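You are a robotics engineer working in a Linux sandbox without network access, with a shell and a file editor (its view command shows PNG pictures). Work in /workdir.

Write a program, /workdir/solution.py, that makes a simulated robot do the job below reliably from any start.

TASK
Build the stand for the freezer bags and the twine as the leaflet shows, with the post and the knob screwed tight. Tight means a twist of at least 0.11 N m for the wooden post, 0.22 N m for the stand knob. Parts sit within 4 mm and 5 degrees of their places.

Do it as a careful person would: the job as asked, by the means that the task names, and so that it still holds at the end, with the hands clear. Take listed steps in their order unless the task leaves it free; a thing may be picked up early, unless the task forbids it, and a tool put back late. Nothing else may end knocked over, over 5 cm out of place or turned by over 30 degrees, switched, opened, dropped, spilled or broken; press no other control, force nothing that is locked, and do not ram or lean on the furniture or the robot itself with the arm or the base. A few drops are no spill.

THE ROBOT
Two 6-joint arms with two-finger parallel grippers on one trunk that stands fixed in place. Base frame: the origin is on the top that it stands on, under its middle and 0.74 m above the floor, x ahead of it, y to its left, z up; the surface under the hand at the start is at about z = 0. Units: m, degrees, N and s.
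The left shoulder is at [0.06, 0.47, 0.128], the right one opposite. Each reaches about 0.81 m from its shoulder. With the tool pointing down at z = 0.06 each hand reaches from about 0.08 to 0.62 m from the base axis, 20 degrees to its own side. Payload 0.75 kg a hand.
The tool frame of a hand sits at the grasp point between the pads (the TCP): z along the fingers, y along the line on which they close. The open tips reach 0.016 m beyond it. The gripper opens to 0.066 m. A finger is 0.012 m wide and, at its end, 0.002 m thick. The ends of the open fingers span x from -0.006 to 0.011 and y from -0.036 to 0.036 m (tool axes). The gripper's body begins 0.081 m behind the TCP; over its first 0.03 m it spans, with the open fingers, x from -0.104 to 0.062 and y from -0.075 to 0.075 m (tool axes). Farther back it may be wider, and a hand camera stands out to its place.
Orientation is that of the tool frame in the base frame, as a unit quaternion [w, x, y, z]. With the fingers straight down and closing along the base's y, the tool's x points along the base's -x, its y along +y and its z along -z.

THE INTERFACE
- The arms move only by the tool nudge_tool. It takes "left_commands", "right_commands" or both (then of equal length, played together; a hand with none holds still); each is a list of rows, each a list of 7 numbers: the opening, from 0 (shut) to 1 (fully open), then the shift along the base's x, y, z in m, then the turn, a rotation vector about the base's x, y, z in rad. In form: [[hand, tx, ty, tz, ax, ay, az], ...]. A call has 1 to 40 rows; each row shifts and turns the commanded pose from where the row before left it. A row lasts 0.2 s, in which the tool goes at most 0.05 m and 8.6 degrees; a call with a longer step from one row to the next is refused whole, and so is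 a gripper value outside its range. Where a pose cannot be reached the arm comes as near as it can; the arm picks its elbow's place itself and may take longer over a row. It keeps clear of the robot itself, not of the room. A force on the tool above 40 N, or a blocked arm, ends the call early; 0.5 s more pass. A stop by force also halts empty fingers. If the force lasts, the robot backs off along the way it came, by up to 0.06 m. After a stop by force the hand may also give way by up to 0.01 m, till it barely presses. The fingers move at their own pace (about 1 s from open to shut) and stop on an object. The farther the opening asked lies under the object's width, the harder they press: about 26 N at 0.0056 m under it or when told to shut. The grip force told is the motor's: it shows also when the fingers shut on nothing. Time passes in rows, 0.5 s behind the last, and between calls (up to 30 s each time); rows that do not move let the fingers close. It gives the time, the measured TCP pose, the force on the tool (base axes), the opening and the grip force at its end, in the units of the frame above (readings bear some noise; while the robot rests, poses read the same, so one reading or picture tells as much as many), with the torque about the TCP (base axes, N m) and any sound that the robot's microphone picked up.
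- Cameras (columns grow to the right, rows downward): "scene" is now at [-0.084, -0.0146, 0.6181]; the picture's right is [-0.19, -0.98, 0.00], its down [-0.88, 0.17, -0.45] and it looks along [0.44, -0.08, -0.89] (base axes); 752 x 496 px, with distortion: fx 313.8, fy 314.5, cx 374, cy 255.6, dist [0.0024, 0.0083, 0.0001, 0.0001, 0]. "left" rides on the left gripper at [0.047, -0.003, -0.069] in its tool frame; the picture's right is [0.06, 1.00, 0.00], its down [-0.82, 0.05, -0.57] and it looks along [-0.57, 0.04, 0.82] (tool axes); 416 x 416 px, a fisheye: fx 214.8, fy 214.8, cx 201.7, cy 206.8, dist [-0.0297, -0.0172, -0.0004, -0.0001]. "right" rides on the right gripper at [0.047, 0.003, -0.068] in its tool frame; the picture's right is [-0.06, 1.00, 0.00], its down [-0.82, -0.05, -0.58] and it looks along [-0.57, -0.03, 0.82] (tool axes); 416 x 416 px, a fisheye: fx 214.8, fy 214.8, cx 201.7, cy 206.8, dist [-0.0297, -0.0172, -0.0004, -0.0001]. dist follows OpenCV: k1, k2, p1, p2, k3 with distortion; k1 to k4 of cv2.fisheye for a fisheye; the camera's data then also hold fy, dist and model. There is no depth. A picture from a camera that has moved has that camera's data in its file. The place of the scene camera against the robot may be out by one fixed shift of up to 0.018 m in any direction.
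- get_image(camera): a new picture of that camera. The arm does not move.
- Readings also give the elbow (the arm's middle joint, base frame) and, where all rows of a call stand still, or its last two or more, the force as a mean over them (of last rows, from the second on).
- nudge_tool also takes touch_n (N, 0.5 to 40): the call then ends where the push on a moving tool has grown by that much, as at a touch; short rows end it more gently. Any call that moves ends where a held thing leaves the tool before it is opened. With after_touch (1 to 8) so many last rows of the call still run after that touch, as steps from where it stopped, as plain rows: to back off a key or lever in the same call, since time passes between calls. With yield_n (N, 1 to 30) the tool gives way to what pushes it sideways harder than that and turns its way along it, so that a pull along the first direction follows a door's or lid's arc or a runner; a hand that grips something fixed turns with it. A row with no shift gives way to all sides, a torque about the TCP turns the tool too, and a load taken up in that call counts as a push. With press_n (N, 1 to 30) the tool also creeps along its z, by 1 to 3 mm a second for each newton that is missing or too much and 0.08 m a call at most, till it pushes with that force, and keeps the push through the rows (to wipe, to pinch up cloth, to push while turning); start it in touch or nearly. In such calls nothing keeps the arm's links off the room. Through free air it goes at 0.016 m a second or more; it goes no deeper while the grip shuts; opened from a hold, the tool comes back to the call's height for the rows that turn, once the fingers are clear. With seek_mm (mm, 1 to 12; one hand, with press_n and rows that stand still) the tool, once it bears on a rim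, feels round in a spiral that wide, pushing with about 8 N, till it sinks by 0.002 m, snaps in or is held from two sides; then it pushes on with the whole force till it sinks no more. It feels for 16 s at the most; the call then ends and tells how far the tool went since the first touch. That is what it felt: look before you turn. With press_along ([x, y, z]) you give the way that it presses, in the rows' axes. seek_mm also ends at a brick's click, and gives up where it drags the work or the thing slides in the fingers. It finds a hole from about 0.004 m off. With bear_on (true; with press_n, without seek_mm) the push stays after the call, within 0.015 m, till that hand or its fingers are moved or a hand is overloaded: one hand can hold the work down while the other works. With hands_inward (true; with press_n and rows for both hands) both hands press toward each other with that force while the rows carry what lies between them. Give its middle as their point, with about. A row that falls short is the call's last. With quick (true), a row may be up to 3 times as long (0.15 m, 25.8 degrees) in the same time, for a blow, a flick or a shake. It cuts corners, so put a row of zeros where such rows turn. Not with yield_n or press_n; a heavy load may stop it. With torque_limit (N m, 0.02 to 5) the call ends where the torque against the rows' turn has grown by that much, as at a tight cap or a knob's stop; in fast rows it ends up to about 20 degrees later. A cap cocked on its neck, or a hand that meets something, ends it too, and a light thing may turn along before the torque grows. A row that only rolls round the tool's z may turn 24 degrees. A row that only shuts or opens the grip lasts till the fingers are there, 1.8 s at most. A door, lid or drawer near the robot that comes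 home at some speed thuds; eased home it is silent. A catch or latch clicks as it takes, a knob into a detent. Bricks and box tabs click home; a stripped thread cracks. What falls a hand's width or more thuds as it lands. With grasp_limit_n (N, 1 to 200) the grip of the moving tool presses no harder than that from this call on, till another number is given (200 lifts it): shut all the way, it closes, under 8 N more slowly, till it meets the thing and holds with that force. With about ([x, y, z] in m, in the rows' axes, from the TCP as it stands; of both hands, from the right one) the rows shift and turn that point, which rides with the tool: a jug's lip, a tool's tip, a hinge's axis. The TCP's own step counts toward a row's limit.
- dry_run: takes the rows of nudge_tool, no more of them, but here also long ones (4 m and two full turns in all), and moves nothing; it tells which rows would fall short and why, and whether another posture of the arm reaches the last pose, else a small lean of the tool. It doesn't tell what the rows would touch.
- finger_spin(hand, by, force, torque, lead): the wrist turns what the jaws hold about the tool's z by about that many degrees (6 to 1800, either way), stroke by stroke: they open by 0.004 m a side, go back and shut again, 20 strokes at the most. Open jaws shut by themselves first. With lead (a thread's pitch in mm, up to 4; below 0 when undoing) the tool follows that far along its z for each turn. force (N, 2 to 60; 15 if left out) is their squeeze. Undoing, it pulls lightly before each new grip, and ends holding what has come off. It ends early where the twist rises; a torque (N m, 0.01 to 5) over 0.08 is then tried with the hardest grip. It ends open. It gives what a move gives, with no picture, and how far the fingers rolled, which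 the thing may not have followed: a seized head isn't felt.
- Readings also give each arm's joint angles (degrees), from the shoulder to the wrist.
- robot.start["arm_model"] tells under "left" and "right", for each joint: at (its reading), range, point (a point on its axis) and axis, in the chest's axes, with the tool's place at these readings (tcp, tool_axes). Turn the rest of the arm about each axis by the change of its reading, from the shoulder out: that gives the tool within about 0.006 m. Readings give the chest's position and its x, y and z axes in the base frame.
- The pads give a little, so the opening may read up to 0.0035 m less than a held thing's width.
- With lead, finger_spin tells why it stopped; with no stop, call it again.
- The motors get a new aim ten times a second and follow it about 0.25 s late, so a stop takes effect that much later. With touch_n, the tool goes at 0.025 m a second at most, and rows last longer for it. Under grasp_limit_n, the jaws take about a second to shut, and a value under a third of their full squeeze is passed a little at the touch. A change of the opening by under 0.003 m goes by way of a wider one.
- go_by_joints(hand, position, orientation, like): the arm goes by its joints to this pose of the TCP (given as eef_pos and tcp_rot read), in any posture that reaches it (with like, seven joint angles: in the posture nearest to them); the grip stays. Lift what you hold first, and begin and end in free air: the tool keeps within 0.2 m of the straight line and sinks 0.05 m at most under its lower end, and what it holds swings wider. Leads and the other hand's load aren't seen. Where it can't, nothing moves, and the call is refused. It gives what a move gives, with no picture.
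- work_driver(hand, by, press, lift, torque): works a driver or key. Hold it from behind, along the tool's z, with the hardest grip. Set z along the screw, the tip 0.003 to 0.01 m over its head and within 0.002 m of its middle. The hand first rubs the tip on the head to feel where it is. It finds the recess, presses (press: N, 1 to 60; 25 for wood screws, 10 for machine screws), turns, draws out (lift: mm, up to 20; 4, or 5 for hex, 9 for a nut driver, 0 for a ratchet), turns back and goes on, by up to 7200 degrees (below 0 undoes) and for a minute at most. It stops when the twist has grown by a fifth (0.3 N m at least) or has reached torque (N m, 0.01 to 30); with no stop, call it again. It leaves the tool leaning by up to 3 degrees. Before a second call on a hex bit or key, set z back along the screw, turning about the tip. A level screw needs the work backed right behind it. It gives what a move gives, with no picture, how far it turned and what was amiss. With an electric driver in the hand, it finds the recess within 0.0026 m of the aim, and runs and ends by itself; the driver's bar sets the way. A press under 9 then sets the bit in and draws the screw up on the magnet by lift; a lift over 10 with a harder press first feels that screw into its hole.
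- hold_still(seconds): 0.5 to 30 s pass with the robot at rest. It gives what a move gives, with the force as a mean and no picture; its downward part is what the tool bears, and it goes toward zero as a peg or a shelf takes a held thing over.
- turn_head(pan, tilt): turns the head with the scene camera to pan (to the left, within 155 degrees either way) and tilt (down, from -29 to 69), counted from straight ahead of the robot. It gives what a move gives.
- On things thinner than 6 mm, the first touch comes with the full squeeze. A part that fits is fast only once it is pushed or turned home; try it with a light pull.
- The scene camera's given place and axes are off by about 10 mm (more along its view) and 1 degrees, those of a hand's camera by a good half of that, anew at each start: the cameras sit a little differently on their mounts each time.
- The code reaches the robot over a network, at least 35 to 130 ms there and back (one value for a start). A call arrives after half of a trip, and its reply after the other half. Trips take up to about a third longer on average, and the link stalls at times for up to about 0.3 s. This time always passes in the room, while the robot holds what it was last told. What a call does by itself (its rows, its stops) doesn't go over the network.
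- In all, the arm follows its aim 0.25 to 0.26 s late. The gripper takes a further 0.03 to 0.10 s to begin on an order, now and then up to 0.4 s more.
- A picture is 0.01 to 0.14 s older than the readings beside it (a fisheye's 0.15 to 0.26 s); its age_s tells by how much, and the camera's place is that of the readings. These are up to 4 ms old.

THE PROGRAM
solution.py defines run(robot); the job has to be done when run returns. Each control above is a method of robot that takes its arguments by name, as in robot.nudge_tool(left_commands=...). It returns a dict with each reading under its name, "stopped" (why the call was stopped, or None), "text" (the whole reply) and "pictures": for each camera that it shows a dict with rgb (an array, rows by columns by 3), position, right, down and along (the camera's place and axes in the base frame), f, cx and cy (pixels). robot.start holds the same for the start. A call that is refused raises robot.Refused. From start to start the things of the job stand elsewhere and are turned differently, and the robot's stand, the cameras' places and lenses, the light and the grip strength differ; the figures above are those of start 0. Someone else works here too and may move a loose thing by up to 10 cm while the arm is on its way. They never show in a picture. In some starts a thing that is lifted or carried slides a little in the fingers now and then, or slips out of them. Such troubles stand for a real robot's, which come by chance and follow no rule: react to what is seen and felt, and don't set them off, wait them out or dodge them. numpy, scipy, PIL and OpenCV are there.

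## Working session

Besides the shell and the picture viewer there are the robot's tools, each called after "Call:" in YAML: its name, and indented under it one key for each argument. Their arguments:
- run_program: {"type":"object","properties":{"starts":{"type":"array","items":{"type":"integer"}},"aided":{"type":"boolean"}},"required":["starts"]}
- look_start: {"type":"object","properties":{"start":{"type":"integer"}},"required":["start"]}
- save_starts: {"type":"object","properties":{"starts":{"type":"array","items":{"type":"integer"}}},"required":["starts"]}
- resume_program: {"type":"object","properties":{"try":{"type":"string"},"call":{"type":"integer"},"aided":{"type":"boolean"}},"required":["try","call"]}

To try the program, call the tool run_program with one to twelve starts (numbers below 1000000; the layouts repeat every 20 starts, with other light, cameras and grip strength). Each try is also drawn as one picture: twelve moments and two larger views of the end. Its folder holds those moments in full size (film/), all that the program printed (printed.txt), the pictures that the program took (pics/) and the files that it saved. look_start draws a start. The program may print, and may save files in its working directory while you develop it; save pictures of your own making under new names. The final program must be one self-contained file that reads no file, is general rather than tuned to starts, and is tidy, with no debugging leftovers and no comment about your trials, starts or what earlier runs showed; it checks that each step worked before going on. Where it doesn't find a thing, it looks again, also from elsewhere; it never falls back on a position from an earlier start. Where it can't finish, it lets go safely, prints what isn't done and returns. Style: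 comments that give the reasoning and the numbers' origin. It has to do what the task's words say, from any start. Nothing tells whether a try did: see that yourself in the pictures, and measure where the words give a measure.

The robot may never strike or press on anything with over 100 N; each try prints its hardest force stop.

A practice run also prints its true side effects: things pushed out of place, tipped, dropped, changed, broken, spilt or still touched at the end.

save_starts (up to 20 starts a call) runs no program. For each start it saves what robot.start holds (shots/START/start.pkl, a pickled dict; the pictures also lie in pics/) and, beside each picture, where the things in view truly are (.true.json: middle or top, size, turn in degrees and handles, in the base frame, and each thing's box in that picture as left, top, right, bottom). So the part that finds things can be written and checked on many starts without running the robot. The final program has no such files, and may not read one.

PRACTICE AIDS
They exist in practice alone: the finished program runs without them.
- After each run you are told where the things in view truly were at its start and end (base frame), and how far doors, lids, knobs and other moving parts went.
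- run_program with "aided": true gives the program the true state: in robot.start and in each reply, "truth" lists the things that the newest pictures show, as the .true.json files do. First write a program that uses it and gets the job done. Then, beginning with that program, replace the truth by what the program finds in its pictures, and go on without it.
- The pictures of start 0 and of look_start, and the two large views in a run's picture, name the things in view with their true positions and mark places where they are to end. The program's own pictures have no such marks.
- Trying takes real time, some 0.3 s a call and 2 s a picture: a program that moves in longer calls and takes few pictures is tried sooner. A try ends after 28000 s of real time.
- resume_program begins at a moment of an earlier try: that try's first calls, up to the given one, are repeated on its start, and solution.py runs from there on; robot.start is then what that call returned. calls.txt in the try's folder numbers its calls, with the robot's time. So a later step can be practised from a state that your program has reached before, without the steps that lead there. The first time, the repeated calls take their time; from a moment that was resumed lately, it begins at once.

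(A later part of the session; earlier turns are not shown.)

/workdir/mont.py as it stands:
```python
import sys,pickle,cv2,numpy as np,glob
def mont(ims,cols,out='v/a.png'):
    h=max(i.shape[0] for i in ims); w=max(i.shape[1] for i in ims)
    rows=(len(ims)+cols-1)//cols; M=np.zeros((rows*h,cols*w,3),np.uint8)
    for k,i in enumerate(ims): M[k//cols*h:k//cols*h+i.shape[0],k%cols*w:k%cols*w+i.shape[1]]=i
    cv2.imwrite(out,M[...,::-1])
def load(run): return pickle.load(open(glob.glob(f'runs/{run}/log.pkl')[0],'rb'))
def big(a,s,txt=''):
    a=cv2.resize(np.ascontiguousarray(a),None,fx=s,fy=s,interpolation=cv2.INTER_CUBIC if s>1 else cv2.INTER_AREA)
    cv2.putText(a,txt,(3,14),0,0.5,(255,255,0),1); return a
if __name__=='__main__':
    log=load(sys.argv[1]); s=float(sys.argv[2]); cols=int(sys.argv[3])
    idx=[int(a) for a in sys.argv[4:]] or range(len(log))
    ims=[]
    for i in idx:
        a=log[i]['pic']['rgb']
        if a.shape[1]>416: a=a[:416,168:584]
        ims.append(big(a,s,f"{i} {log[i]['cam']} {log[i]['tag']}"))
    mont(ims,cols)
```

```bash
cd /workdir && cat src/40_find.py src/50_robot.py
```

```text
# ---------------------------------------------------------------- what is on the table

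# Where things are looked for: as far as either arm reaches.
TABLE = np.array([[-0.2, -0.6], [0.62, 0.6]])
# The robot's own fixtures: the camera's pole, which leans back, and the arms' pedestals.
TRUNK = Balls([[0, 0, 0, 0.055]] + [[-z / 3, 0, z, 0.028] for z in np.arange(0.04, 0.45, 0.03)]
              + [[x, y, z, radius] for y in (-0.47, 0.47)
                 for x, z, radius in ((0.06, -0.01, 0.115), (0.06, 0.12, 0.07), (-0.09, 0, 0.08))])


class Item(Thing):
    """A named thing on the table; its pose is None while that isn't known.

    marks are pairs of a colour and points in its frame that show that colour from any side.
    rests are the ways in which it can rest on the table, headings (degrees) how it may be turned."""

    def __init__(self, name, shape, marks, rests=(np.eye(4),), headings=(0, 360)):
        super().__init__(shape, None)
        self.name, self.marks, self.rests, self.headings = name, marks, rests, headings

    def upright(self, T):
        """Whether it is a round thing on end, whose heading can't be seen and doesn't matter."""
        return isinstance(self.shape, Round) and abs(T[2, 2]) > 0.9


class Seat:
    """Where a part belongs, in the base's frame.

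    mouth is the height at which its foot meets the stud, socket or rod. A threaded part at
    first stands higher by thread, and is tight at the torque."""

    def __init__(self, x, z, mouth, thread=0.0, torque=None):
        self.pose, self.mouth, self.thread, self.torque = pose([x, 0, z]), mouth, thread, torque


class Part(Item):
    """An item that goes onto the stand. holds are the heights over its foot at which to grip it."""

    def __init__(self, name, shape, marks, seat, holds, rests=(np.eye(4),)):
        super().__init__(name, shape, marks, rests)
        self.seat, self.holds = seat, holds
        # The turns that leave it looking the same.
        self.twins = spin(Z, np.arange(0, 360, 15 if isinstance(shape, Round) else 180) * DEG)
        # 7 mm on either side is twice what the hand strays on its way down.
        self.opening = min(shape.width + 0.014, FULL_OPENING)


def along_axis(*heights):
    return np.outer(heights, Z)


class World:
    """What is known of the things on the table."""

    def __init__(self):
        marble, stud = Thing(MARBLE, pose(Z * (BASE_TOP - MARBLE.height))), Thing(Round(0.004, STUD_TOP), pose())
        self.stand = Item("marble base", Group([marble], [stud]), [
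            (WHITE, grid([-0.03, 0.03, -0.09, 0.09], [0, -0.035, 0.035], [BASE_TOP]))], headings=(0, 180))
        leaflet = Item("leaflet", LEAFLET, [
            (WHITE, apply(BOARD, grid([0, -0.1, 0.1, -0.18, 0.18], [-0.135, -0.01], [Tray.FLOOR])))],
            headings=(-126, -50))
        self.post_tray = Item("post tray", POST_TRAY, [
            (GREEN, grid([0, -0.07, 0.07], [-0.03, -0.07], [Tray.FLOOR])),
            (GREY, grid([-0.078, -0.03, 0.025, 0.078], [0.035], [0.025]))])
        refill_tray = Item("refill tray", REFILL_TRAY, [
            (BEIGE, grid([0, -0.08, 0.08], [0.01, 0.07], [Tray.FLOOR])),
            (WOOD, grid([-0.04, 0.04], [-0.05], [BAR_TOP + YOKE.height]))])
        self.trays = [self.post_tray, refill_tray]

        shoulder, tip = BASE_TOP + POST.body, SOCKET_FLOOR + ROD.height
        self.post = Part("post", POST, [(WOOD, along_axis(0.08, 0.05, 0.065, 0.095, 0.11, 0.125))],
                         Seat(0, BASE_TOP, STUD_TOP, thread=0.005, torque=0.11), [0.122, 0.1])
        self.rods = [Part("rod", ROD, [(STEEL, along_axis(0.09, 0.06, 0.12, 0.15))],
                          Seat(x, SOCKET_FLOOR, BASE_TOP), [0.148, 0.12]) for x in (-SOCKET_X, SOCKET_X)]
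        self.roll = Part("bag roll", ROLL, [(BLUE, along_axis(0.09, 0.075, 0.1, 0.002))],
                         Seat(SOCKET_X, BASE_TOP, tip), [0.1, 0.08])
        self.spool = Part("twine spool", SPOOL, [(TWINE, along_axis(0.06, 0.01, 0.025, 0.04, 0.075))],
                          Seat(-SOCKET_X, BASE_TOP, tip), [0.082, 0.06])
        self.yoke = Part("yoke", YOKE, [(WOOD, grid([0.02, -0.02, 0.045, -0.045], [-0.008, 0.008], [YOKE.height]))],
                         Seat(0, shoulder, BASE_TOP + POST.height), [0.005], [pose(Z * (BAR_TOP - Tray.FLOOR))])
        self.knob = Part("knob", KNOB, [(BLACK, grid([0, -0.008, 0.008], [0, -0.008, 0.008], [KNOB.height / 2]))],
                         Seat(0, shoulder + YOKE.height, BASE_TOP + POST.height, thread=0.008, torque=0.22), [0.012])
        # In the leaflet's order.
        self.parts = [self.post, *self.rods, self.roll, self.spool, self.yoke, self.knob]
        # In the order in which they are looked for: tall things first, since they hide others.
        self.items = [self.stand, self.roll, *self.trays, leaflet, self.post, *self.rods,
                      self.spool, self.yoke, self.knob]

    def things(self, *without):
        return [item for item in self.items if item.pose is not None and item not in without]

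    def distance(self, points, *without):
        """From points to the nearest thing, the robot's trunk or the table."""
        return np.min([points[..., 2], TRUNK.distance(points)]
                      + [thing.distance(points) for thing in self.things(*without)], 0)

    def has_room(self, part, T):
        """Whether a part could be there without being inside another thing."""
        return self.distance(apply(T, part.shape.balls()[:, :3]), part, *self.trays).min() > 0

    def racked(self, part):
        """The pose that the post or a rod has in the rack; None for the other things."""
        users = [self.post, *self.rods]
        if part in users and self.post_tray.pose is not None:
            return pose(apply(self.post_tray.pose, RACK_PLACES[users.index(part)]))
        return None

    def ground(self, places, item):
        """The height of what the item would rest on at these places."""
        heights = np.zeros(np.shape(places)[:-1])
        for tray in self.trays if isinstance(item, Part) else ():
            if tray.pose is not None:
                heights = np.maximum(heights, Tray.FLOOR * (tray.distance(places * FLAT) < 0))
        return heights

    def goal(self, part):
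        """The pose in which a part is let go of on the stand."""
        return shifted(self.stand.pose @ part.seat.pose, Z * part.seat.thread)

    def attach(self, part):
        """From now on the part belongs to the stand. Those without play also show where that is."""
        self.items.remove(part)
        group = self.stand.shape
        (group.outlined if part is self.post else group.others).append(Thing(part.shape, part.seat.pose))


class Finder:
    """Looks for one item in one view."""

    def __init__(self, view, item, world):
        self.view, self.item, self.world = view, item, world
        self.maps = [view.likeness(colour) for colour, _ in item.marks]

    def tint(self, poses, screens=()):
        """How well the colours suit each pose. The first mark must; the others only add to it."""
        result = 1
        for index, (likeness, (_, points)) in enumerate(zip(self.maps, self.item.marks)):
            points = apply(poses, points)
            pixels = self.view.project(points)
            seen = self.view.shows(pixels)
            if screens:
                seen &= in_sight(self.view.eye, points, screens)
            share = np.sum(sample(likeness, pixels) * seen, -1) / np.maximum(seen.sum(-1), 0.3 * seen.shape[-1])
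            result = result * (0.6 + 0.4 * share if index else share)
        return result

    def check(self, guess):
        """Fits the outline from a guess a few pixels off. Gives a score (0 to 1) and the pose."""
        anchor, screens = apply(guess, self.item.marks[0][1].mean(0)), self.world.things(self.item)
        covariance = doubt([0.006, 0.006, 0.0002], 0.5 * DEG if self.item.upright(guess) else [DEG, DEG, 5 * DEG])
        fit = Fit(self.view, self.item.shape, guess, covariance, anchor, screens)
        return fit.support * self.tint(fit.pose, screens), fit.pose

    def candidates(self, rest, area):
        """Poses on a grid over the area at which the colours are about right."""
        view, item, anchor = self.view, self.item, apply(rest, self.item.marks[0][1][0])
        # Three pixels apart; the large things, whose marks are wide, get by with five.
        pitch = (3 if isinstance(item, Part) else 5) * norm(view.eye - np.r_[area.mean(0), anchor[2]]) / view.focal[0]
        places = grid(*[np.arange(*span, pitch) for span in area.T], [anchor[2]])
        places[:, 2] += self.world.ground(places, item)
        pixels = view.project(places)
        near = sample(cv2.dilate(self.maps[0], np.ones((7, 7))), pixels) * view.shows(pixels) > 0.5
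        turns = spin(Z, np.arange(*item.headings, 360 if item.upright(rest) else 6) * DEG) @ shifted(rest, -anchor)
        poses = shifted(turns, places[near, None]).reshape(-1, 4, 4)
        return poses, self.tint(poses)

    def sweep(self, area):
        """The best score and pose in the area, over all the ways in which the item can rest."""
        found = [(0, None)]
        for rest in self.item.rests:
            poses, merit = self.candidates(rest, area)
            if not len(poses):
                continue
            best = np.argsort(-merit)[:np.clip(np.sum(merit >= 0.45 * merit.max()), 1, 12000)]
            poses, merit = poses[best], np.sqrt(np.maximum(merit[best], 0))
            # Poses that are seen from about the same side share one outline.
            eyes = apply(inv(poses), [self.view.eye])[:, 0]
            sides = np.round(unit(eyes) * 5) @ [1, 16, 256]
            for side in np.unique(sides):
                outline = self.item.shape.outline(eyes[sides == side].mean(0))
                outlines = placed(poses[sides == side], outline[::1 + len(outline) // 50])
                merit[sides == side] *= edge_merit(self.view, outlines, 3)
            ends = apply(poses, np.vstack([0 * X, X, Z]) * 0.05)
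            for _ in range(8):
                best = merit.argmax()
                score, T = self.check(poses[best])
                if not isinstance(self.item, Part) or self.world.has_room(self.item, T):
                    found.append((score, T))
                merit[norm(ends - ends[best]).max(1) < 0.015] = -1
        return max(found, key=first)


# ---------------------------------------------------------------- the robot


class Trouble(Exception):
    """A step did not work out."""


class Link:
    """The robot's controls, and its newest readings."""

    def __init__(self, robot):
        self.robot, self.reading = robot, robot.start

    def call(self, control, **arguments):
        try:
            reply = getattr(self.robot, control)(**arguments)
        except self.robot.Refused as refusal:
            raise Trouble(f"the robot refused {control}: {refusal}") from refusal
        if "left_eef_pos" in reply:
            self.reading = reply
        return reply

    def picture(self, camera):
        # A picture is up to 0.26 s old, so the camera has to have been at rest for that long.
        self.call("hold_still", seconds=0.5)
        return View(self.call("get_image", camera=camera)["pictures"][camera])


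# The tool hangs 1 to 12 mm under its command, by which way it last went against the friction.
PLAY = 0.012


class Arm:
    """One arm. Its poses are true ones: the readings, corrected by what its camera has shown."""

    # The motors' readings are off by an angle at each joint (most at the wrist) and a shift.
    SPREAD = np.r_[np.array([1, 0.5, 0.3, 3, 1.8, 1.8]) * DEG, 0.006, 0.004, 0.003]

    def __init__(self, link, side):
        self.link, self.side = link, side
        self.mount = MOUNTS[side]
        self.error = np.zeros(9)
        self.trim = np.eye(4)  # what the last sight of the base showed beyond that error
        self.command = self.read
        self.opening = min(self.width, FULL_OPENING)
        self.load = self.grip = None  # the part in the hand, and its pose in the tool frame

    @property
    def read(self):
        quaternion = np.roll(self.link.reading[self.side + "_tcp_rot"], -1)
        return pose(self.link.reading[self.side + "_eef_pos"], Rotation.from_quat(quaternion).as_matrix())

    @property
    def angles(self):
        return joints(self.side, self.read)

    @property
    def width(self):
        return self.link.reading[self.side + "_grip_width"]

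    @property
    def twist(self):
        """The torque with which the tool turns what it holds clockwise."""
        return -np.dot(self.link.reading[self.side + "_wrist_torque"], self.read[:3, 2])

    @property
    def tool(self):
        return self.frames(self.angles)[-1] @ self.trim

    def frames(self, q):
        return shifted(np.array(chain(self.side, q + self.error[:6])), self.error[6:])

    def motors(self, tool):
        """The joint readings at which the tool truly has this pose."""
        return joints(self.side, shifted(tool @ inv(self.trim), -self.error[6:])) - self.error[:6]

    def bearing(self, point):
        return heading(point - SHOULDERS[self.side])

    def balls(self, q, width, loaded=True, links=(2,)):
        """Spheres that cover the hand, its load and the forearm (link 2) at joint readings q."""
        frames, finger = self.frames(q), FINGER_BALLS + [0, width / 2, 0, 0]
        sets = [(frames[5], np.vstack([finger, finger * [1, -1, 1, 1], HAND_BALLS]))]
        sets += [(frames[index], LINK_BALLS) for index in links]
        if loaded and self.load:
            sets.append((frames[5] @ self.grip, self.load.shape.balls()))
        return (np.concatenate([apply(T, rows[:, :3]) for T, rows in sets], -2),
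                np.concatenate([rows[:, 3] for _, rows in sets]))

    def sensitivity(self, pivot):
        """How the camera's pose, as a step about the pivot, changes with the error."""
        frames = self.frames(self.angles)
        axes, points = np.einsum("nij,nj->ni", frames[:, :3, :3], JOINT_AXES), frames[:, :3, 3]
        return np.block([[np.cross(axes, pivot - points).T, np.eye(3)], [axes.T, np.zeros((3, 3))]])

    def look(self):
        view = self.link.picture(self.side)
        view.pose = self.tool @ self.mount
        Fingers(self.width).hide(view, self.tool)
        return view

    def play(self, commands):
        """Runs commanded poses as rows."""
        for start in range(0, len(commands), 40):
            rows, last = [], self.command
            for command in commands[start:start + 40]:
                rows.append([self.opening / FULL_OPENING, *gap(last, command, last[:3, 3]).tolist()])
                last = command
            reply = self.link.call("nudge_tool", **{self.side + "_commands": rows})
            stopped = reply["stopped"] or "".join(key for key in reply if "out of reach" in key)
            self.command = self.read if stopped else last
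            if stopped:
                raise Trouble(f"the {self.side} arm stopped: {stopped}")

    def anchor(self):
        """Sets the command outright. Rows only change it, and after a stop it is known but roughly."""
        self.command = shifted(self.read, Z * PLAY / 2)
        self.link.call("go_by_joints", hand=self.side, position=self.command[:3, 3].tolist(),
                       orientation=list(self.link.reading[self.side + "_tcp_rot"]))

    def swing_to(self, q):
        """Moves all joints evenly to the readings q, at half of what a row allows."""
        ends = joints(self.side, np.array([self.command, shifted(forward(self.side, q), Z * PLAY / 2)]))
        way = forward(self.side, np.linspace(*ends, 11))
        steps = np.array([gap(a, b, a[:3, 3]) for a, b in zip(way, way[1:])])
        count = int(10 * max(norm(steps[:, :3]).max() / 0.025, norm(steps[:, 3:]).max() / (7.5 * DEG))) + 1
        self.play(forward(self.side, np.linspace(*ends, count + 1)[1:]))

    def nudge(self, step, pivot=None, pace=0.008):
        """Moves the command by a step (see moved), pace (m) a row."""
        pivot = self.command[:3, 3] if pivot is None else pivot
        count = int(max(norm(step[:3]) / pace, norm(step[3:]) / (5 * DEG))) + 1
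        self.play([moved(self.command, step * (k + 1) / count, pivot) for k in range(count)])

    def shift(self, vector, pace=0.008):
        self.nudge(np.r_[vector, 0, 0, 0], pace=pace)

    def rise(self, height):
        """Straight up; the command first has to take up the play."""
        self.shift(Z * (height + max(PLAY - self.command[2, 3] + self.read[2, 3], 0)))

    def settle(self, tool, point=(0, 0, 0), within=0.001):
        """Edges sideways against the joints' friction till a point of the tool frame is in place."""
        for _ in range(8):
            pivot = apply(self.tool, point)
            step = gap(self.tool, tool, pivot) * [1, 1, 0, 1, 1, 1]
            if norm(step[:3]) < within and norm(step[3:]) < 0.4 * DEG + 4 * within:
                break
            self.nudge(0.8 * step, pivot)

    def lower(self, tool, point=(0, 0, 0), beyond=0.0):
        """Lowers the tool to a pose, steering a point of its frame, and by beyond further unsteered.

        Moving joints hardly stick, so this holds the line to half a millimetre. The force
        reading is mostly friction; that something bears the tool shows in its falling behind
        by 6 mm (about 8 N). Then the push is taken off, and the result is False."""
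        behind = -PLAY
        for _ in range(60):
            pivot = apply(self.tool, point)
            step = gap(self.tool, tool, pivot)
            height = -step[2]
            if height + beyond < 0.001:
                return True
            if behind > 0.0055:
                break
            sink = min(np.clip(height / 3, 0.003, 0.012), max(height + beyond, 0.002))
            step *= 0.7 if height > 0 else 0
            step[2] = -sink
            self.nudge(step, pivot, 0.006)
            sunk = pivot[2] - apply(self.tool, point)[2]
            behind = 0 if sunk > 0.75 * sink else behind + sink - sunk
        self.shift(Z * max(behind, 0))
        return False

    def roll_to(self, angle, pace=20 * DEG):
        """Rolls the wrist alone, to a reading of its joint."""
        change = angle - joints(self.side, self.command)[5]
        self.play(self.command @ spin(Z, np.linspace(0, change, int(abs(change) / pace) + 2)[1:]))

    def jaws(self, opening):
        if abs(opening - self.opening) > 0.001:
            self.opening = float(opening)
            self.play([self.command] * 3)


class Head:
    """The scene camera. Its error is a shift, and a turn about its own axes."""

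    SPREAD = np.r_[[0.013] * 3, [1 * DEG] * 3]

    def __init__(self, link):
        self.link = link
        self.error = np.zeros(6)
        self.read = self.mount = self.trim = np.eye(4)

    @property
    def tool(self):
        return shifted(self.read @ pose(axes=rot(self.error[3:])), self.error[:3])

    def sensitivity(self, pivot):
        axes = self.read[:3, :3]
        return np.block([[np.eye(3), np.cross(axes.T, pivot - self.read[:3, 3]).T], [np.zeros((3, 3)), axes]])

    def look(self, pan, arms):
        # Tilted by 66 degrees it shows the table from the leaflet to behind the shoulders.
        if norm(np.subtract(self.link.reading["head pan, tilt"], [pan, 66])) > 1:
            self.link.call("turn_head", pan=pan, tilt=66)
        view = self.link.picture("scene")
        self.read = view.pose
        view.pose = self.tool
        view.cover(TRUNK.rows)
        for arm in arms:
            view.cover(np.column_stack(arm.balls(arm.angles, arm.width, links=(1, 2))))
        return view


class Bearings:
    """A Kalman filter over the stand's place and the errors of all three cameras.

    The base is large, sharp-edged and level, so each sight of it says where a camera truly is."""

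    def __init__(self, stand, cameras):
        self.stand = stand
        self.covariance = np.diag(np.concatenate([np.zeros(3)] + [c.SPREAD for c in cameras]) ** 2)
        ends = 3 + np.cumsum([len(c.SPREAD) for c in cameras])
        self.slots = {c: slice(end - len(c.SPREAD), end) for c, end in zip(cameras, ends)}

    def sight(self, camera, view, screens, drifts=(0.0003, 0.015)):
        """Takes in a view of the stand and corrects the view's pose. False if it isn't there.

        The stand is loose; it is allowed the first of the drifts (m) that explains the view."""
        camera.trim = np.eye(4)
        view.pose = camera.tool @ camera.mount
        pivot = self.stand.foot.copy()
        H = np.zeros((6, len(self.covariance)))
        H[[0, 1, 5], [0, 1, 2]] = 1
        H[:, self.slots[camera]] = -camera.sensitivity(pivot)
        # What the error model leaves over: 0.7 mm and 0.25 degrees at the tool.
        lever = np.eye(6)
        lever[:3, 3:] = np.cross(np.eye(3), pivot - camera.tool[:3, 3]).T
        jitter = lever @ doubt(0.0007, 0.25 * DEG) @ lever.T
        for drift in drifts:
            covariance = self.covariance.copy()
            covariance[:3, :3] += np.diag([drift, drift, 2 * drift / MARBLE.length]) ** 2
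            expected = H @ covariance @ H.T + jitter
            fit = search(view, self.stand.shape, self.stand.pose, expected, screens)
            noise = inv(fit.information + 1e-3 * fit.prior)
            measured, weight = noise @ (fit.information + fit.prior) @ fit.step, inv(expected + noise)
            # 28 is the chi-square that six degrees of freedom pass once in 10000.
            if fit.support > 0.6 and fit.count > 35 and (measured @ weight @ measured < 28 or drift == drifts[-1]):
                break
        else:
            return False
        gain = covariance @ H.T @ weight
        change, self.covariance = gain @ measured, covariance - gain @ H @ covariance
        self.stand.pose = moved(self.stand.pose, H[:, :3] @ change[:3], pivot)
        for other, slot in self.slots.items():
            other.error += change[slot]
        camera.trim = inv(camera.tool) @ self.stand.pose @ inv(fit.pose) @ view.pose @ inv(camera.mount)
        view.pose = camera.tool @ camera.mount
        return True
```

```bash
cd /workdir && cat src/60_plan.py src/70_skills.py
```

```text
# ---------------------------------------------------------------- keeping clear

# A part waits this far over the stud, socket or rod that it is to go onto.
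HOVER = 0.016
# About how far the hand goes when a joint turns by one radian.
LEVERS = np.array([0.5, 0.5, 0.4, 0.2, 0.25, 0.1])


def grasps(part):
    """Tool poses in a part's frame that close across it, and a cost for each.

    Fingers straight along the part hold it best. Leaned, the hand reaches further and higher.
    Drawn back, the fingertips stay off what a low part rests on."""
    backs = [0] if part.shape.height > 0.05 else [0.0075, 0.012]
    # Leaned the other way, the camera would look along a tall part and not see its foot.
    leans = [0, 0.3, 0.55, 0.8, 1.05] + ([] if part.shape.height > 0.05 else [-0.3, -0.55, -0.8])
    choices = grid(range(len(part.holds)), range(len(backs)), leans)
    poses = [pose(Z * part.holds[int(hold)], aimed(0, lean, 0)) @ pose(-Z * backs[int(back)])
             for hold, back, lean in choices]
    return np.array(poses), choices[:, 0] + 3 * choices[:, 1] + 2 * choices[:, 2] ** 2


def rise_over(part, T, tools):
    """How far the open hand has to go up from a grasp till its tips are well over the part."""
    balls = part.shape.balls()
    return np.max(apply(T, balls[:, :3])[:, 2] + balls[:, 3]) + FINGERTIP + 0.014 - tools[..., 2, 3]


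def rise_out(part):
    """How far a part is lifted from where it stood: out of the rack, or over a tray's rim."""
    return 0.06 if part.shape in (POST, ROD) else 0.04


class Planner:
    """Finds poses and paths for one arm that keep clear of the things on the table."""

    def __init__(self, arm, world):
        self.arm, self.world = arm, world

    def room(self, q, width, loaded=True):
        """The clearance of each of the arm's spheres at joint readings q."""
        centres, radii = self.arm.balls(q, width, loaded)
        return self.world.distance(centres) - radii

    def costs(self, tools, rises, opening, target=None):
        """How awkward it is to come straight down to each tool pose; infinite where it can't be done."""
        heights = np.broadcast_to(rises, tools.shape[:-2])[..., None] * np.linspace(0, 1, 5)
        q = self.arm.motors(shifted(tools[..., None, :, :], heights[..., None] * Z))
        ease = np.minimum(q - JOINT_LOW, JOINT_HIGH - q).min((-1, -2))
        able = (ease > 0) & (np.abs(np.diff(q, axis=-2)).max((-1, -2)) < 30 * DEG)
        q = q[able][:, ::2]
        centres, radii = self.arm.balls(q, opening, loaded=False)
        room = np.minimum(self.world.distance(centres), target.distance(centres) if target else 1).min(-2) - radii
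        # Each close pass counts, and so do nearness to a joint's limit and a twisted wrist.
        cost = (np.exp(-room / 0.005).sum(-1) + 2 * np.exp(-ease[able] / (8 * DEG))
                + np.abs(q[:, 0, [3, 5]]) @ [0.5, 0.1])
        result = np.full(able.shape, np.inf)
        result[able] = np.where(room.min(-1) > 0.001, cost, np.inf)
        return result

    def handle(self, part, T, holds, lift):
        """For each grasp, the least cost of the hand at the part in pose T, and its tool pose."""
        tools = T @ part.twins @ holds[:, None]
        cost = self.costs(tools, np.maximum(lift, rise_over(part, T, tools)), part.opening, Thing(part.shape, T))
        best = np.arange(len(holds)), cost.argmin(1)
        return cost[best], tools[best]

    def seating(self, part, holds):
        """The same for the part on the stand."""
        goal = self.world.goal(part)
        return self.handle(part, goal, holds, part.seat.mouth + HOVER - goal[2, 3])

    def route(self, tool):
        """Joint readings that lead to a tool pose by straight pieces in joint space.

        The shortest path through random postures is tested, and what is blocked struck out,
        till one is clear. The clearance asked for tapers off toward ends that have less."""
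        ends, width = np.array([self.arm.angles, self.arm.motors(tool)]), self.arm.width
        at_ends = self.room(ends, width).min(-1)

        def clear(a, b, clearance):
            q = np.linspace(a, b, int(np.abs(b - a) @ LEVERS / 0.012) + 2)
            needed = np.min(at_ends - 0.003 + 0.1 * norm((q[:, None] - ends) * LEVERS), 1)
            return np.all(self.room(q, width).min(-1) > np.minimum(needed, clearance))

        random = np.random.default_rng(0)
        # On its way the hand strays by up to 12 mm, and things are known to about 10 mm.
        for clearance, count in ((0.035, 150), (0.02, 400), (0.01, 400)):
            nodes = ends[0] + np.clip(random.uniform(-0.3, 1.3, (count, 1)), 0, 1) * (ends[1] - ends[0])
            # Mostly raised at the shoulder, with the wrist keeping the hand's lean.
            change = random.uniform([-0.5, -1, -0.6, 0, -0.3, -0.5], [0.5, 0.1, 0.8, 0, 0.3, 0.5], (count, 6))
            change[:, 4] -= change[:, 1] + change[:, 2]
            nodes = np.clip(nodes + random.uniform(0.1, 1, (count, 1)) * change, JOINT_LOW, JOINT_HIGH)
            nodes = np.vstack([ends, nodes[self.room(nodes, width).min(-1) > clearance]])
            lengths = norm((nodes[:, None] - nodes) * LEVERS) + 0.03
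            for _ in range(300):
                onward = dijkstra(lengths, indices=1, return_predecessors=True)[1]
                path = [0]
                while onward[path[-1]] >= 0:
                    path.append(onward[path[-1]])
                blocked = [(a, b) for a, b in zip(path, path[1:]) if not clear(nodes[a], nodes[b], clearance)]
                if not blocked:
                    break
                for a, b in blocked:
                    lengths[a, b] = lengths[b, a] = 0
            if path[-1] == 1 and not blocked:
                return nodes[path[1:]]
        raise Trouble(f"no clear way for the {self.arm.side} arm")


# ---------------------------------------------------------------- one hand's work

# The wrist rolls this far to either side in a stroke; further on its motor nears the forearm.
STROKE = 145 * DEG
PITCH = 0.00125  # of the studs' M8 thread


class Worker:
    """Takes, seats and screws parts with one arm, checking each move with that hand's camera."""

    def __init__(self, arm, world, bearings):
        self.arm, self.world, self.bearings = arm, world, bearings
        self.planner = Planner(arm, world)
        # Out of the scene camera's way and of the other arm's, and above all parts.
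        self.home = pose([0.28, np.sign(SHOULDERS[arm.side][1]) * 0.42, 0.28], DOWN)
        self.way_out = None  # while the hand is down among things: the height at which it is free

    def leave(self):
        height, self.way_out = self.way_out, None
        if height is not None and height > self.arm.tool[2, 3]:
            self.arm.rise(height - self.arm.tool[2, 3])

    def travel(self, tool):
        self.leave()
        self.arm.trim = np.eye(4)
        for q in self.planner.route(tool):
            self.arm.swing_to(q)

    def withdraw(self):
        if norm(gap(self.arm.tool, self.home, self.home[:3, 3]) * [1, 1, 1, 0.2, 0.2, 0.2]) > 0.03:
            self.travel(self.home)
            self.arm.anchor()

    def find_camera(self, start_view):
        """Finds the camera's place on the hand in two pictures, and trusts the clearer one."""
        self.arm.jaws(FULL_OPENING)
        views = start_view, self.arm.link.picture(self.arm.side)
        self.arm.mount = max((find_mount(view, self.arm.side, self.arm.width) for view in views), key=first)[1]

    def calibrate(self):
        """Looks at the base with the wrist rolled three ways, which tells the joints' errors apart."""
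        arm, centre = self.arm, self.world.stand.foot
        outward = unit((centre - SHOULDERS[arm.side]) * FLAT)
        for height, roll in ((0.18, -90), (0.18, 90), (0.18, 0), (0.11, 0)):
            back, up = grid(np.arange(0, 0.2, 0.02), np.arange(0, 0.1, 0.02)).T
            tools = pose(centre - np.outer(back, outward) + np.outer(height + up, Z),
                         aimed(arm.bearing(centre), 0, roll * DEG))
            # Not calibrated yet, the hand may be 3 cm from where it is read.
            cramped = self.planner.room(arm.motors(tools), arm.width).min(-1) < 0.04
            self.travel(tools[np.argmin(self.planner.costs(tools, 0.02, arm.width) + 20 * (back + up) + 9 * cramped)])
            self.sight(arm.look())

    def sight(self, view):
        """Finds the stand in a view of this hand's camera."""
        arm = self.arm
        load = [Thing(arm.load.shape, arm.tool @ arm.grip)] if arm.load else []
        if not self.bearings.sight(arm, view, self.world.things(self.world.stand) + load):
            raise Trouble("the base is not where it was")

    def spot(self, view, part, shifts, tilt=DEG):
        """Finds a part close to where it is thought to be."""
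        turns = [tilt, tilt, 0 if part.upright(part.pose) else 3 * DEG]
        fit = search(view, part.shape, part.pose, doubt(shifts, turns), self.world.things(part),
                     apply(part.pose, Z * part.shape.height / 2))
        part.pose = fit.pose if fit.support > 0.5 else None
        if part.pose is None:
            raise Trouble(f"the {part.name} is not where it was")

    def holds(self, width):
        # The pads give, so the opening reads up to 3.5 mm less than the width.
        return width - 0.0045 < self.arm.width < width + 0.002

    def see_load(self, view):
        """Finds how the part sits in the fingers. Flat pads only let it slide and turn between them."""
        arm, part = self.arm, self.arm.load
        if not self.holds(part.shape.width):
            raise Trouble(f"the {part.name} has slipped")
        fits = [search(view, part.shape, arm.tool @ arm.grip,
                       doubt([slide, 0.0007, slide], [DEG, 25 * slide, DEG], arm.tool[:3, :3]), pivot=arm.tool[:3, 3])
                for slide in (0.001, 0.006)]
        fit = fits[int(fits[1].support > fits[0].support + 0.1)]
        if fit.support < 0.5:
            raise Trouble(f"the {part.name} does not show in the fingers")
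        arm.grip = inv(arm.tool) @ fit.pose

    def take(self, part, tool):
        """Picks a part up. It looks from above and again before closing, in case it was moved."""
        arm, grasp = self.arm, inv(part.pose) @ tool
        arm.jaws(FULL_OPENING)
        self.travel(shifted(tool, Z * rise_over(part, part.pose, tool)))
        self.spot(arm.look(), part, [0.007, 0.007, 0.001])
        self.way_out = arm.tool[2, 3]
        arm.jaws(part.opening)
        arm.settle(part.pose @ grasp, within=0.003)
        arrived = arm.lower(shifted(part.pose @ grasp, Z * 0.008))
        self.spot(arm.look(), part, [0.0015, 0.0015, 0.0007], 0.5 * DEG)
        if not (arrived and arm.lower(part.pose @ grasp)):
            raise Trouble(f"the fingers met something at the {part.name}")
        arm.settle(part.pose @ grasp)
        arm.load, arm.grip, part.pose = part, inv(arm.tool) @ part.pose, None
        arm.jaws(0)
        if not self.holds(part.shape.width):
            raise Trouble(f"the fingers missed the {part.name}")
        self.way_out = arm.tool[2, 3] + rise_out(part)
        self.leave()
        self.see_load(arm.look())

    def let_go(self):
        arm, part = self.arm, self.arm.load
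        part.pose, arm.load = arm.tool @ arm.grip, None
        self.way_out = arm.tool[2, 3] + rise_over(part, part.pose, arm.tool)
        arm.jaws(part.opening)
        self.leave()

    def aim(self):
        """The tool pose nearest to the present one that has the load at its goal."""
        arm, part = self.arm, self.arm.load
        goal = self.world.goal(part)
        turn = heading((inv(goal) @ arm.tool @ arm.grip)[:3, 0])
        return goal @ spin(Z, turn if part.upright(goal) else np.round(turn / np.pi) * np.pi) @ inv(arm.grip)

    def seat(self):
        """Puts the load onto its stud, socket or rod, as far down as it goes by itself."""
        arm, part = self.arm, self.arm.load
        (cost,), (tool,) = self.planner.seating(part, inv(arm.grip)[None])
        if cost == np.inf:
            raise Trouble(f"the {part.name} can't be seated as it is held")
        entry = part.seat.mouth - self.world.goal(part)[2, 3]
        self.travel(shifted(tool, Z * (entry + HOVER)))
        # A wide bore leaves the hand to steer all the way; a snug fit takes over at its mouth.
        guided = 0.004 if part.shape in (ROLL, SPOOL) else entry + 0.001
        # Should it bear on the rim, it is tried again a little to each side.
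        for offset in np.vstack([0 * X, 0 * X, X, -X, Y, -Y]) * 0.0015:
            view = arm.look()
            self.see_load(view)
            self.sight(view)
            tool, foot = shifted(self.aim(), offset), arm.grip[:3, 3]
            self.way_out = tool[2, 3] + entry + HOVER
            arm.settle(tool, foot, 0.002)
            arm.lower(shifted(tool, Z * guided), foot, beyond=guided)
            # A pushing arm bends, so the depth is taken from a picture and not from the readings.
            view, stand = arm.look(), self.world.stand
            self.see_load(view)
            load = Thing(part.shape, arm.tool @ arm.grip)
            fit = search(view, stand.shape, stand.pose, doubt(0.002, 0.7 * DEG), [load], load.foot)
            if apply(inv(fit.pose @ part.seat.pose), load.foot)[2] < part.seat.thread + min(entry / 2, 0.005):
                return self.let_go()
            self.leave()
        raise Trouble(f"the {part.name} does not go down")

    def inspect(self, part):
        """Looks at a part on the stand, and tells how far it is from its seat, in the base's frame."""
        view, relative = self.arm.look(), inv(self.world.stand.pose) @ part.pose
        self.sight(view)
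        part.pose = self.world.stand.pose @ relative
        self.spot(view, part, [0.002, 0.002, 0.001], 0.5 * DEG)
        middle = Z * part.shape.height / 2
        return apply(inv(self.world.stand.pose @ part.seat.pose) @ part.pose, middle) - middle

    def screw_pose(self, part, T):
        """The tool upright on a part's axis, at the start of a stroke."""
        hold = apply(T, Z * max(part.holds[0], FINGERTIP + 0.006))
        return pose(hold, aimed(self.arm.bearing(hold), 0, -STROKE))

    def screwing(self, part):
        """What it costs this hand (see Planner.costs) to screw a part on the stand."""
        goal = self.world.goal(part)
        tools = self.screw_pose(part, goal)[None]
        return self.planner.costs(tools, rise_over(part, goal, tools), part.opening)[0]

    def draw_base(self, shift):
        """Slides the base along the table by its stud. At 1.4 kg it is too heavy to lift."""
        arm, stand = self.arm, self.world.stand
        goal = stand.foot + shift
        # The fingertips stay 4 mm over the marble.
        tools = pose(stand.foot + Z * (BASE_TOP + 0.008), [aimed(arm.bearing(goal), lean, 0) for lean in (0, 0.2, 0.4)])
        tools = tools @ pose(-Z * (FINGERTIP - 0.004))
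        grasp = inv(stand.pose) @ tools[self.planner.costs(tools, 0.04, 0.03).argmin()]
        arm.jaws(0.03)
        self.travel(shifted(stand.pose @ grasp, Z * 0.04))
        self.sight(arm.look())
        self.way_out = arm.tool[2, 3]
        arm.lower(stand.pose @ grasp)
        arm.settle(stand.pose @ grasp)
        arm.jaws(0)
        if not self.holds(0.008):
            raise Trouble("the fingers missed the base's stud")
        offset = stand.foot - arm.tool[:3, 3]
        # The soft arm has to be led by some 30 mm before the base follows.
        for _ in range(int((norm(shift) + 0.05) / 0.008)):
            left = (goal - offset - arm.tool[:3, 3]) * FLAT
            if left @ unit(shift) < 0.004:
                break
            arm.shift(0.008 * unit(left), 0.004)
        arm.shift((arm.read - arm.command)[:3, 3] * FLAT)
        stand.pose = shifted(stand.pose, (arm.tool[:3, 3] + offset - stand.foot) * FLAT)
        arm.jaws(0.03)
        self.way_out += 0.03
        self.leave()
        self.sight(arm.look())

    def screw(self, part):
        """Screws a part down, stroke by stroke, till it is tight.

        The stand tips under a few newtons at this height, so the hand is centred by eye for
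        each stroke, and lifts off the part while it rolls back."""
        arm = self.arm
        tool = self.screw_pose(part, part.pose)
        arm.jaws(part.opening)
        self.travel(shifted(tool, Z * rise_over(part, part.pose, tool)))
        self.way_out = arm.tool[2, 3]
        for _ in range(int(part.seat.thread / PITCH * np.pi / STROKE) + 4):
            self.inspect(part)
            tool = self.screw_pose(part, part.pose)
            arm.settle(tool, within=0.003)
            if not arm.lower(tool):
                raise Trouble(f"the fingers met something at the {part.name}")
            arm.settle(tool, within=0.0005)
            arm.jaws(0)
            if not self.holds(part.shape.width):
                raise Trouble(f"the fingers missed the {part.name}")
            tight = self.turn(part)
            part.pose = shifted(part.pose, Z * (self.world.goal(part)[2, 3] - part.foot[2]))
            arm.jaws(part.opening)
            if tight:
                return self.leave()
            arm.rise(0.012)
            arm.roll_to(-STROKE)
        raise Trouble(f"the {part.name} does not get tight")

    def turn(self, part):
        """One stroke, in small steps near the thread's end. True if the part is tight."""
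        arm, seat, twists = self.arm, part.seat, []
        angle = joints(arm.side, arm.command)[5]
        while angle < STROKE - DEG:
            step = min(max(2 * np.pi * seat.thread / PITCH - 50 * DEG, 8 * DEG), STROKE - angle)
            angle += step
            arm.roll_to(angle, 10 * DEG)
            seat.thread = max(seat.thread - PITCH * step / (2 * np.pi), 0)
            twists.append(arm.twist)
            if np.sum(np.array(twists) > 0.1) > 9 or twists[-1] > 0.6:
                return True
        return False
```

```bash
cd /workdir && cat src/80_job.py dev.py show.py dv.py
```

```text
# ---------------------------------------------------------------- the job


class Job:
    """Builds the stand, step by step as the leaflet shows."""

    def __init__(self, robot):
        self.link, self.world = Link(robot), World()
        self.head, self.arms = Head(self.link), [Arm(self.link, side) for side in SHOULDERS]
        self.bearings = Bearings(self.world.stand, [*self.arms, self.head])
        self.workers = [Worker(arm, self.world, self.bearings) for arm in self.arms]

    def locate(self, view, item):
        """Updates an item's pose from a view: where it was, or else anywhere on the table."""
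        world, finder = self.world, Finder(view, item, self.world)
        if item in world.rods:
            item.pose = world.racked(item)
            return
        guesses = [T for T in (item.pose, world.racked(item)) if T is not None]
        score, T = max([(0, None), *map(finder.check, guesses)], key=first)
        if score < 0.6:
            elsewhere = finder.sweep(TABLE)
            if elsewhere[0] > score + 0.15:
                score, T = elsewhere
        if score > 0.35:
            item.pose = T

    def survey(self, wanted):
        """Looks over the table with both hands out of the way, and to the sides if need be."""
        world, held = self.world, [arm.load for arm in self.arms]
        for worker in self.workers:
            worker.withdraw()
        for pan in (0, -50, 50, -110, 110):
            view = self.head.look(pan, self.arms)
            if pan == 0 and (world.stand.pose is None or not self.bearings.sight(self.head, view, world.things(world.stand))):
                self.locate(view, world.stand)
                T = world.stand.pose
                world.stand.pose = shifted(spin(Z, heading(T[:3, 0])), T[:3, 3] * FLAT)
                self.bearings.sight(self.head, view, world.things(world.stand), [0.03])
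            for item in world.items[1:]:
                if item not in held and (pan == 0 or item.pose is None):
                    self.locate(view, item)
            if all(item.pose is not None or item in held for item in world.items):
                return
        if wanted.pose is None and wanted not in held:
            raise Trouble(f"the {wanted.name} is nowhere to be seen")

    def prepare(self):
        self.survey(self.world.stand)
        for worker in self.workers:
            worker.calibrate()
            worker.withdraw()
        # The scene camera's own error is known now, so everything is placed afresh.
        for item in self.world.things(self.world.stand):
            item.pose = None

    def draw_near(self):
        """Slides the base, if need be, by the least that lets a hand stand upright over the knob."""
        world = self.world
        if any(worker.screwing(world.knob) < np.inf for worker in self.workers):
            return
        self.survey(world.stand)
        corners = apply(world.stand.pose, MARBLE.balls()[:, :3])
        for shift in sorted(grid(*[np.arange(-0.12, 0.121, 0.006)] * 2, [0]), key=norm):
            for worker in self.workers:
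                # Upright at the knob's height, a hand reaches 0.51 m from its shoulder.
                if norm((world.stand.foot + shift - SHOULDERS[worker.arm.side]) * FLAT) > 0.5:
                    continue
                room = np.array([thing.distance(corners + np.linspace(0, 1, 9)[:, None, None] * shift).min(1)
                                 for thing in world.things(world.stand)])
                if np.all(room >= np.minimum(room[:, :1], 0.03)):
                    return worker.draw_base(shift)
        raise Trouble("the base is too far off, and hemmed in")

    def choose_sides(self):
        """The base is the same end for end, so the roll and the spool each get the handier rod."""
        world, costs = self.world, []
        for _ in range(2):
            world.roll.seat, world.spool.seat = world.spool.seat, world.roll.seat
            costs.append(sum(min(self.plan(part)[0], 100) for part in (world.roll, world.spool)
                             if part.pose is not None))
        if costs[0] < costs[1]:
            world.roll.seat, world.spool.seat = world.spool.seat, world.roll.seat

    def plan(self, part):
        """The arm and the grasp that suit both a part's place and its seat best: cost, worker, tool pose."""
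        holds, own = grasps(part)
        choices = []
        for worker in self.workers:
            cost, tools = worker.planner.handle(part, part.pose, holds, rise_out(part))
            cost = cost + own + worker.planner.seating(part, holds)[0]
            choices.append((cost.min(), worker, tools[cost.argmin()]))
        return min(choices, key=first)

    def fetch(self, part):
        if part is self.world.roll:
            self.choose_sides()
        cost, worker, tool = self.plan(part)
        if cost == np.inf:
            raise Trouble(f"no hand can bring the {part.name} to its seat")
        worker.take(part, tool)
        return worker

    def fit(self, part):
        self.survey(part)
        worker = next((worker for worker in self.workers if worker.arm.load is part), None) or self.fetch(part)
        worker.seat()
        if norm((worker.inspect(part) - Z * part.seat.thread) * [1, 1, 0.6]) > 0.0035:
            raise Trouble(f"the {part.name} does not sit right")

    def tighten(self, part):
        worker = min(self.workers, key=lambda worker: norm(part.foot - SHOULDERS[worker.arm.side]))
        for other in self.workers:
            if other is not worker:
                other.withdraw()
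        worker.screw(part)
        if norm(worker.inspect(part)) > 0.0035:
            raise Trouble(f"the {part.name} is not right down")

    def attempt(self, step, *arguments):
        for _ in range(2):
            try:
                return step(*arguments)
            except Trouble as trouble:
                print("Trying again, since", trouble)
                self.recover()
        return step(*arguments)

    def recover(self):
        for worker in self.workers:
            arm = worker.arm
            if arm.load and not worker.holds(arm.load.shape.width):
                arm.load = None
            if not arm.load and arm.opening == 0:
                arm.jaws(min(arm.width + 0.014, FULL_OPENING))
            worker.leave()

    def build(self):
        for worker in self.workers:
            worker.arm.anchor()
            worker.arm.shift(Z * max(0.26 - worker.arm.read[2, 3], 0), 0.02)
            worker.withdraw()
            worker.find_camera(View(self.link.robot.start["pictures"][worker.arm.side]))
        self.attempt(self.prepare)
        self.attempt(self.draw_near)
        for part in self.world.parts:
            self.attempt(self.fit, part)
            if part.seat.torque:
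                self.attempt(self.tighten, part)
            self.world.attach(part)
        for worker in self.workers:
            worker.withdraw()


def run(robot):
    job = Job(robot)
    try:
        job.build()
        print("The stand is built.")
    except Trouble as trouble:
        print("Given up, since", trouble)

# ======== dev hooks (print only; the program itself never uses the truth)
import sys, pickle, time, traceback
np.set_printoptions(precision=3,suppress=True,linewidth=200)
LOG=[]; TRUTH=[[]]; NC=[0]; FITS=[]
NAMES={'marble base':'marble base','post':'wooden post','bag roll':'freezer bag roll','twine spool':'twine spool','yoke':'wooden yoke','knob':'stand knob','post tray':'post tray','refill tray':'refill tray','leaflet':'bag stand leaflet','rod':'pointed rod'}
def mm(v): return '('+' '.join(f'{x:.1f}' for x in np.ravel(v)*1e3)+')'
def dg(v): return '<'+' '.join(f'{x:.1f}' for x in np.ravel(v)/DEG)+'>'
def P(*a): print(f'[{NC[0]}]',*a)
_call=Link.call
def _c(self,control,**kw):
    NC[0]+=1; r=_call(self,control,**kw)
    if r.get('truth'): TRUTH[0]=r['truth']
    if r.get('stopped'): P('  stopped:',r['stopped'][:150])
    for k in r:
        if not k.startswith(('left_','right_','chest','head p')) and k not in('t','stopped','text','truth','pictures','taken','stops so far') and not k.startswith('stopped') and 'joints allow' not in k: P('  KEY',k,':',str(r[k])[:150])
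    if control=='get_image':
        LOG.append(dict(cam=kw['camera'],tag=f'c{NC[0]}',pic=r['pictures'][kw['camera']],r={k:v for k,v in self.reading.items() if k not in('pictures','text','truth')},truth=r.get('truth'),fits=[]))
    return r
Link.call=_c
def truth(item,T):
    h=item.shape.height/2 if hasattr(item.shape,'height') else .02
    c=apply(T,Z*h); ts=sorted([t for t in TRUTH[0] if t['name']==NAMES[item.name]],key=lambda t:norm(c-t['centre']))
    return (ts[0] if ts else None),c
def terr(item,T):
    if T is None: return 'None'
    t,c=truth(item,T)
    return f"err{mm(c-t['centre'])} tilt{t['tilt']} z{t['foot_top_z'][0]}" if t else ''
_search=search
def search(view,shape,guess,cov,screens=(),pivot=None):
    f=_search(view,shape,guess,cov,screens,pivot); FITS.append(f)
    if LOG:
        o=placed(f.pose,shape.outline(apply(inv(f.pose),view.eye)))
        LOG[-1]['fits'].append(dict(px=view.project(o[:,0]),shape=[k for k,v in globals().items() if v is shape],guess=guess.copy(),cov=cov,pivot=pivot,view=view.pose.copy(),pose=f.pose,blind=view.blind>0,support=f.support))
    return f
def sup(n=1): return '/'.join(f'{f.support:.2f}:{f.count:.0f}' for f in FITS[-n:])
def wrap(cls,name,after=None,before=None):
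    f=getattr(cls,name)
    def g(s,*a,**k):
        b=before(s,*a,**k) if before else None
        try: r=f(s,*a,**k)
        except Trouble:
            if after and cls is Worker: P('  FAILED',name,sup(2))
            raise
        if after: after(s,r,b,*a,**k)
        return r
    setattr(cls,name,g)
wrap(Bearings,'sight',lambda s,r,b,c,v,*a,**k:P(' sight',getattr(c,'side','head'),r,sup(),'moved',mm((s.stand.foot-b)[:2]),terr(s.stand,s.stand.pose),'trim',mm(c.trim[:3,3]),dg(rotvec(c.trim[:3,:3]))),lambda s,*a,**k:s.stand.foot.copy())
wrap(Worker,'spot',lambda s,r,b,v,p,*a,**k:P(' spot',p.name,sup(),'moved',mm(apply(p.pose,Z*p.shape.height/2)-apply(b,Z*p.shape.height/2)),dg(p.pose[:2,2]),terr(p,p.pose)),lambda s,v,p,*a,**k:p.pose)
wrap(Worker,'see_load',lambda s,r,b,v:P(' load',sup(2),'w',s.arm.width,'slid',mm(gap(b,s.arm.grip,0*Z)[:3]),dg(gap(b,s.arm.grip,0*Z)[3:]),terr(s.arm.load,s.arm.tool@s.arm.grip)),lambda s,v:s.arm.grip)
wrap(Arm,'lower',lambda s,r,b,t,p=(0,0,0),*a,**k:P('  lower',r,NC[0]-b,'off',mm(apply(s.tool,p)-apply(t,p)),dg(gap(s.tool,t,0*Z)[3:])),lambda *a,**k:NC[0])
TR=[]
def _nd(s,r,b,step,pivot=None,pace=0):
    if pace==0.006: TR.append(f"{-step[2]*1e3:.0f}/{(b[2,3]-s.tool[2,3])*1e3:.1f}/{norm(step[:2])/.7*1e3:.1f}")
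wrap(Arm,'nudge',_nd,lambda s,*a,**k:s.tool)
def _lw(s,r,b,*a,beyond=0):
    if beyond or not r: P('  steps',' '.join(TR))
wrap(Arm,'lower',_lw,lambda *a,**k:TR.clear())
wrap(Planner,'route',lambda s,r,b,t:P('  route',s.arm.side,len(r),f'{time.process_time()-b:.1f}s',(r[-1]/DEG).round()),lambda *a:time.process_time())
wrap(Worker,'inspect',lambda s,r,b,p:P(' inspect',p.name,mm(r)))
wrap(Worker,'turn',lambda s,r,b,*a:P(' turn',r,mm(s.arm.tool[:3,3]-s.world.stand.foot),'F',s.arm.link.reading[s.arm.side+'_force']))
def _roll(s,r,b,a,*x,**k):
    if abs(a-b)<20*DEG: P('  tq',round(s.twist,3),'lag',dg(joints(s.side,s.command)[5]-s.angles[5]),dg(s.angles[5]),[t['yaw'] for t in TRUTH[0] if t['name'] in('wooden post','stand knob','marble base')])
wrap(Arm,'roll_to',_roll,lambda s,*a,**k:s.angles[5])
wrap(Job,'survey',lambda s,r,b,w:P('survey',' '.join(f"{i.name.split()[-1][:4]}:"+('None' if i.pose is None else (lambda t,c:f"{norm((c-t['centre'])[:2])*1e3:.0f}" if t else mm(c[:2]))(*truth(i,i.pose))) for i in s.world.items if i.name!='leaflet')))
def _step(s,step,*a):
    P('==',step.__name__,*[p.name for p in a],'t',s.link.reading['t'])
wrap(Job,'attempt',None,_step)
_run=run
class Tee:
    def __init__(s,so): s.f=open('out.txt','w',buffering=1); s.so=so; s.b=''
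    def write(s,t):
        s.f.write(t); s.b+=t
        if s.b.endswith('\n'):
            if not s.b.startswith('['): s.so.write(f'[{NC[0]}] '+s.b[:160].rstrip()+'\n')
            s.b=''
    def flush(s): pass
def run(robot):
    so=sys.stdout; sys.stdout=Tee(so)
    try:
        TRUTH[0]=robot.start.get('truth') or []; _run(robot)
    except Exception: traceback.print_exc(file=sys.stdout.f); print('CRASH')
    finally: pickle.dump(LOG,open('log.pkl','wb')); sys.stdout=so
# show.py RUN scale cols [crop=x0,y0,x1,y1] [raw] tag...   (tag = call number; draws logged fits)
from mont import *
log=load(sys.argv[1]); s=float(sys.argv[2]); cols=int(sys.argv[3]); crop=None; raw=False; ims=[]
for a in sys.argv[4:]:
    if a.startswith('crop='): crop=[int(x) for x in a[5:].split(',')] if a[5:] else None; continue
    if a=='raw': raw=not raw; continue
    if '_' in a: log=load(a); continue
    l=[l for l in log if l['tag']=='c'+a][0]; im=big(l['pic']['rgb'],s)
    for k,f in enumerate([] if raw else l['fits']):
        for u in f['px']: cv2.circle(im,tuple((((u+.5)*s-.5)*16).astype(int).tolist()),14,[(255,0,0),(0,255,0),(255,0,255),(0,255,255),(255,255,0)][k%5],-1,cv2.LINE_AA,4)
    if crop: c=[int(x*s) for x in crop]; im=im[c[1]:c[3],c[0]:c[2]].copy()
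    cv2.putText(im,a,(3,14),0,0.5,(255,255,0),1); ims.append(im)
mont(ims,cols)
from k import *
from mont import *
np.set_printoptions(precision=4,suppress=True,linewidth=170)
def mm(v): return (np.asarray(v)*1e3).round(1)
def dg(v): return (np.asarray(v)/DEG).round(2)
def start(i): return pickle.load(open(f'shots/{i}/start.pkl','rb'))
def draw(view,items,s=2,txt='',rgb=None):
    a=big(np.clip(view.rgb if rgb is None else rgb,0,255).astype(np.uint8),s,txt)
    for k,(shape,T) in enumerate(items):
        o=placed(T,shape.outline(apply(inv(T),view.eye))); p=view.project(o[:,0])
        for u in p[view.shows(p)]: cv2.circle(a,tuple((((u+.5)*s-.5)*16).astype(int).tolist()),16,[(255,0,0),(0,255,0),(255,0,255),(0,255,255),(255,255,0)][k%5],-1,cv2.LINE_AA,4)
    return a
def logged(run,tag,k=-1):
    l=[l for l in load(run) if l['tag']==f'c{tag}'][0]; v=View(l['pic']); f=l['fits'][k]; v.pose=f['view']; v.blind=f['blind'].astype(np.float32); return l,v,f
```

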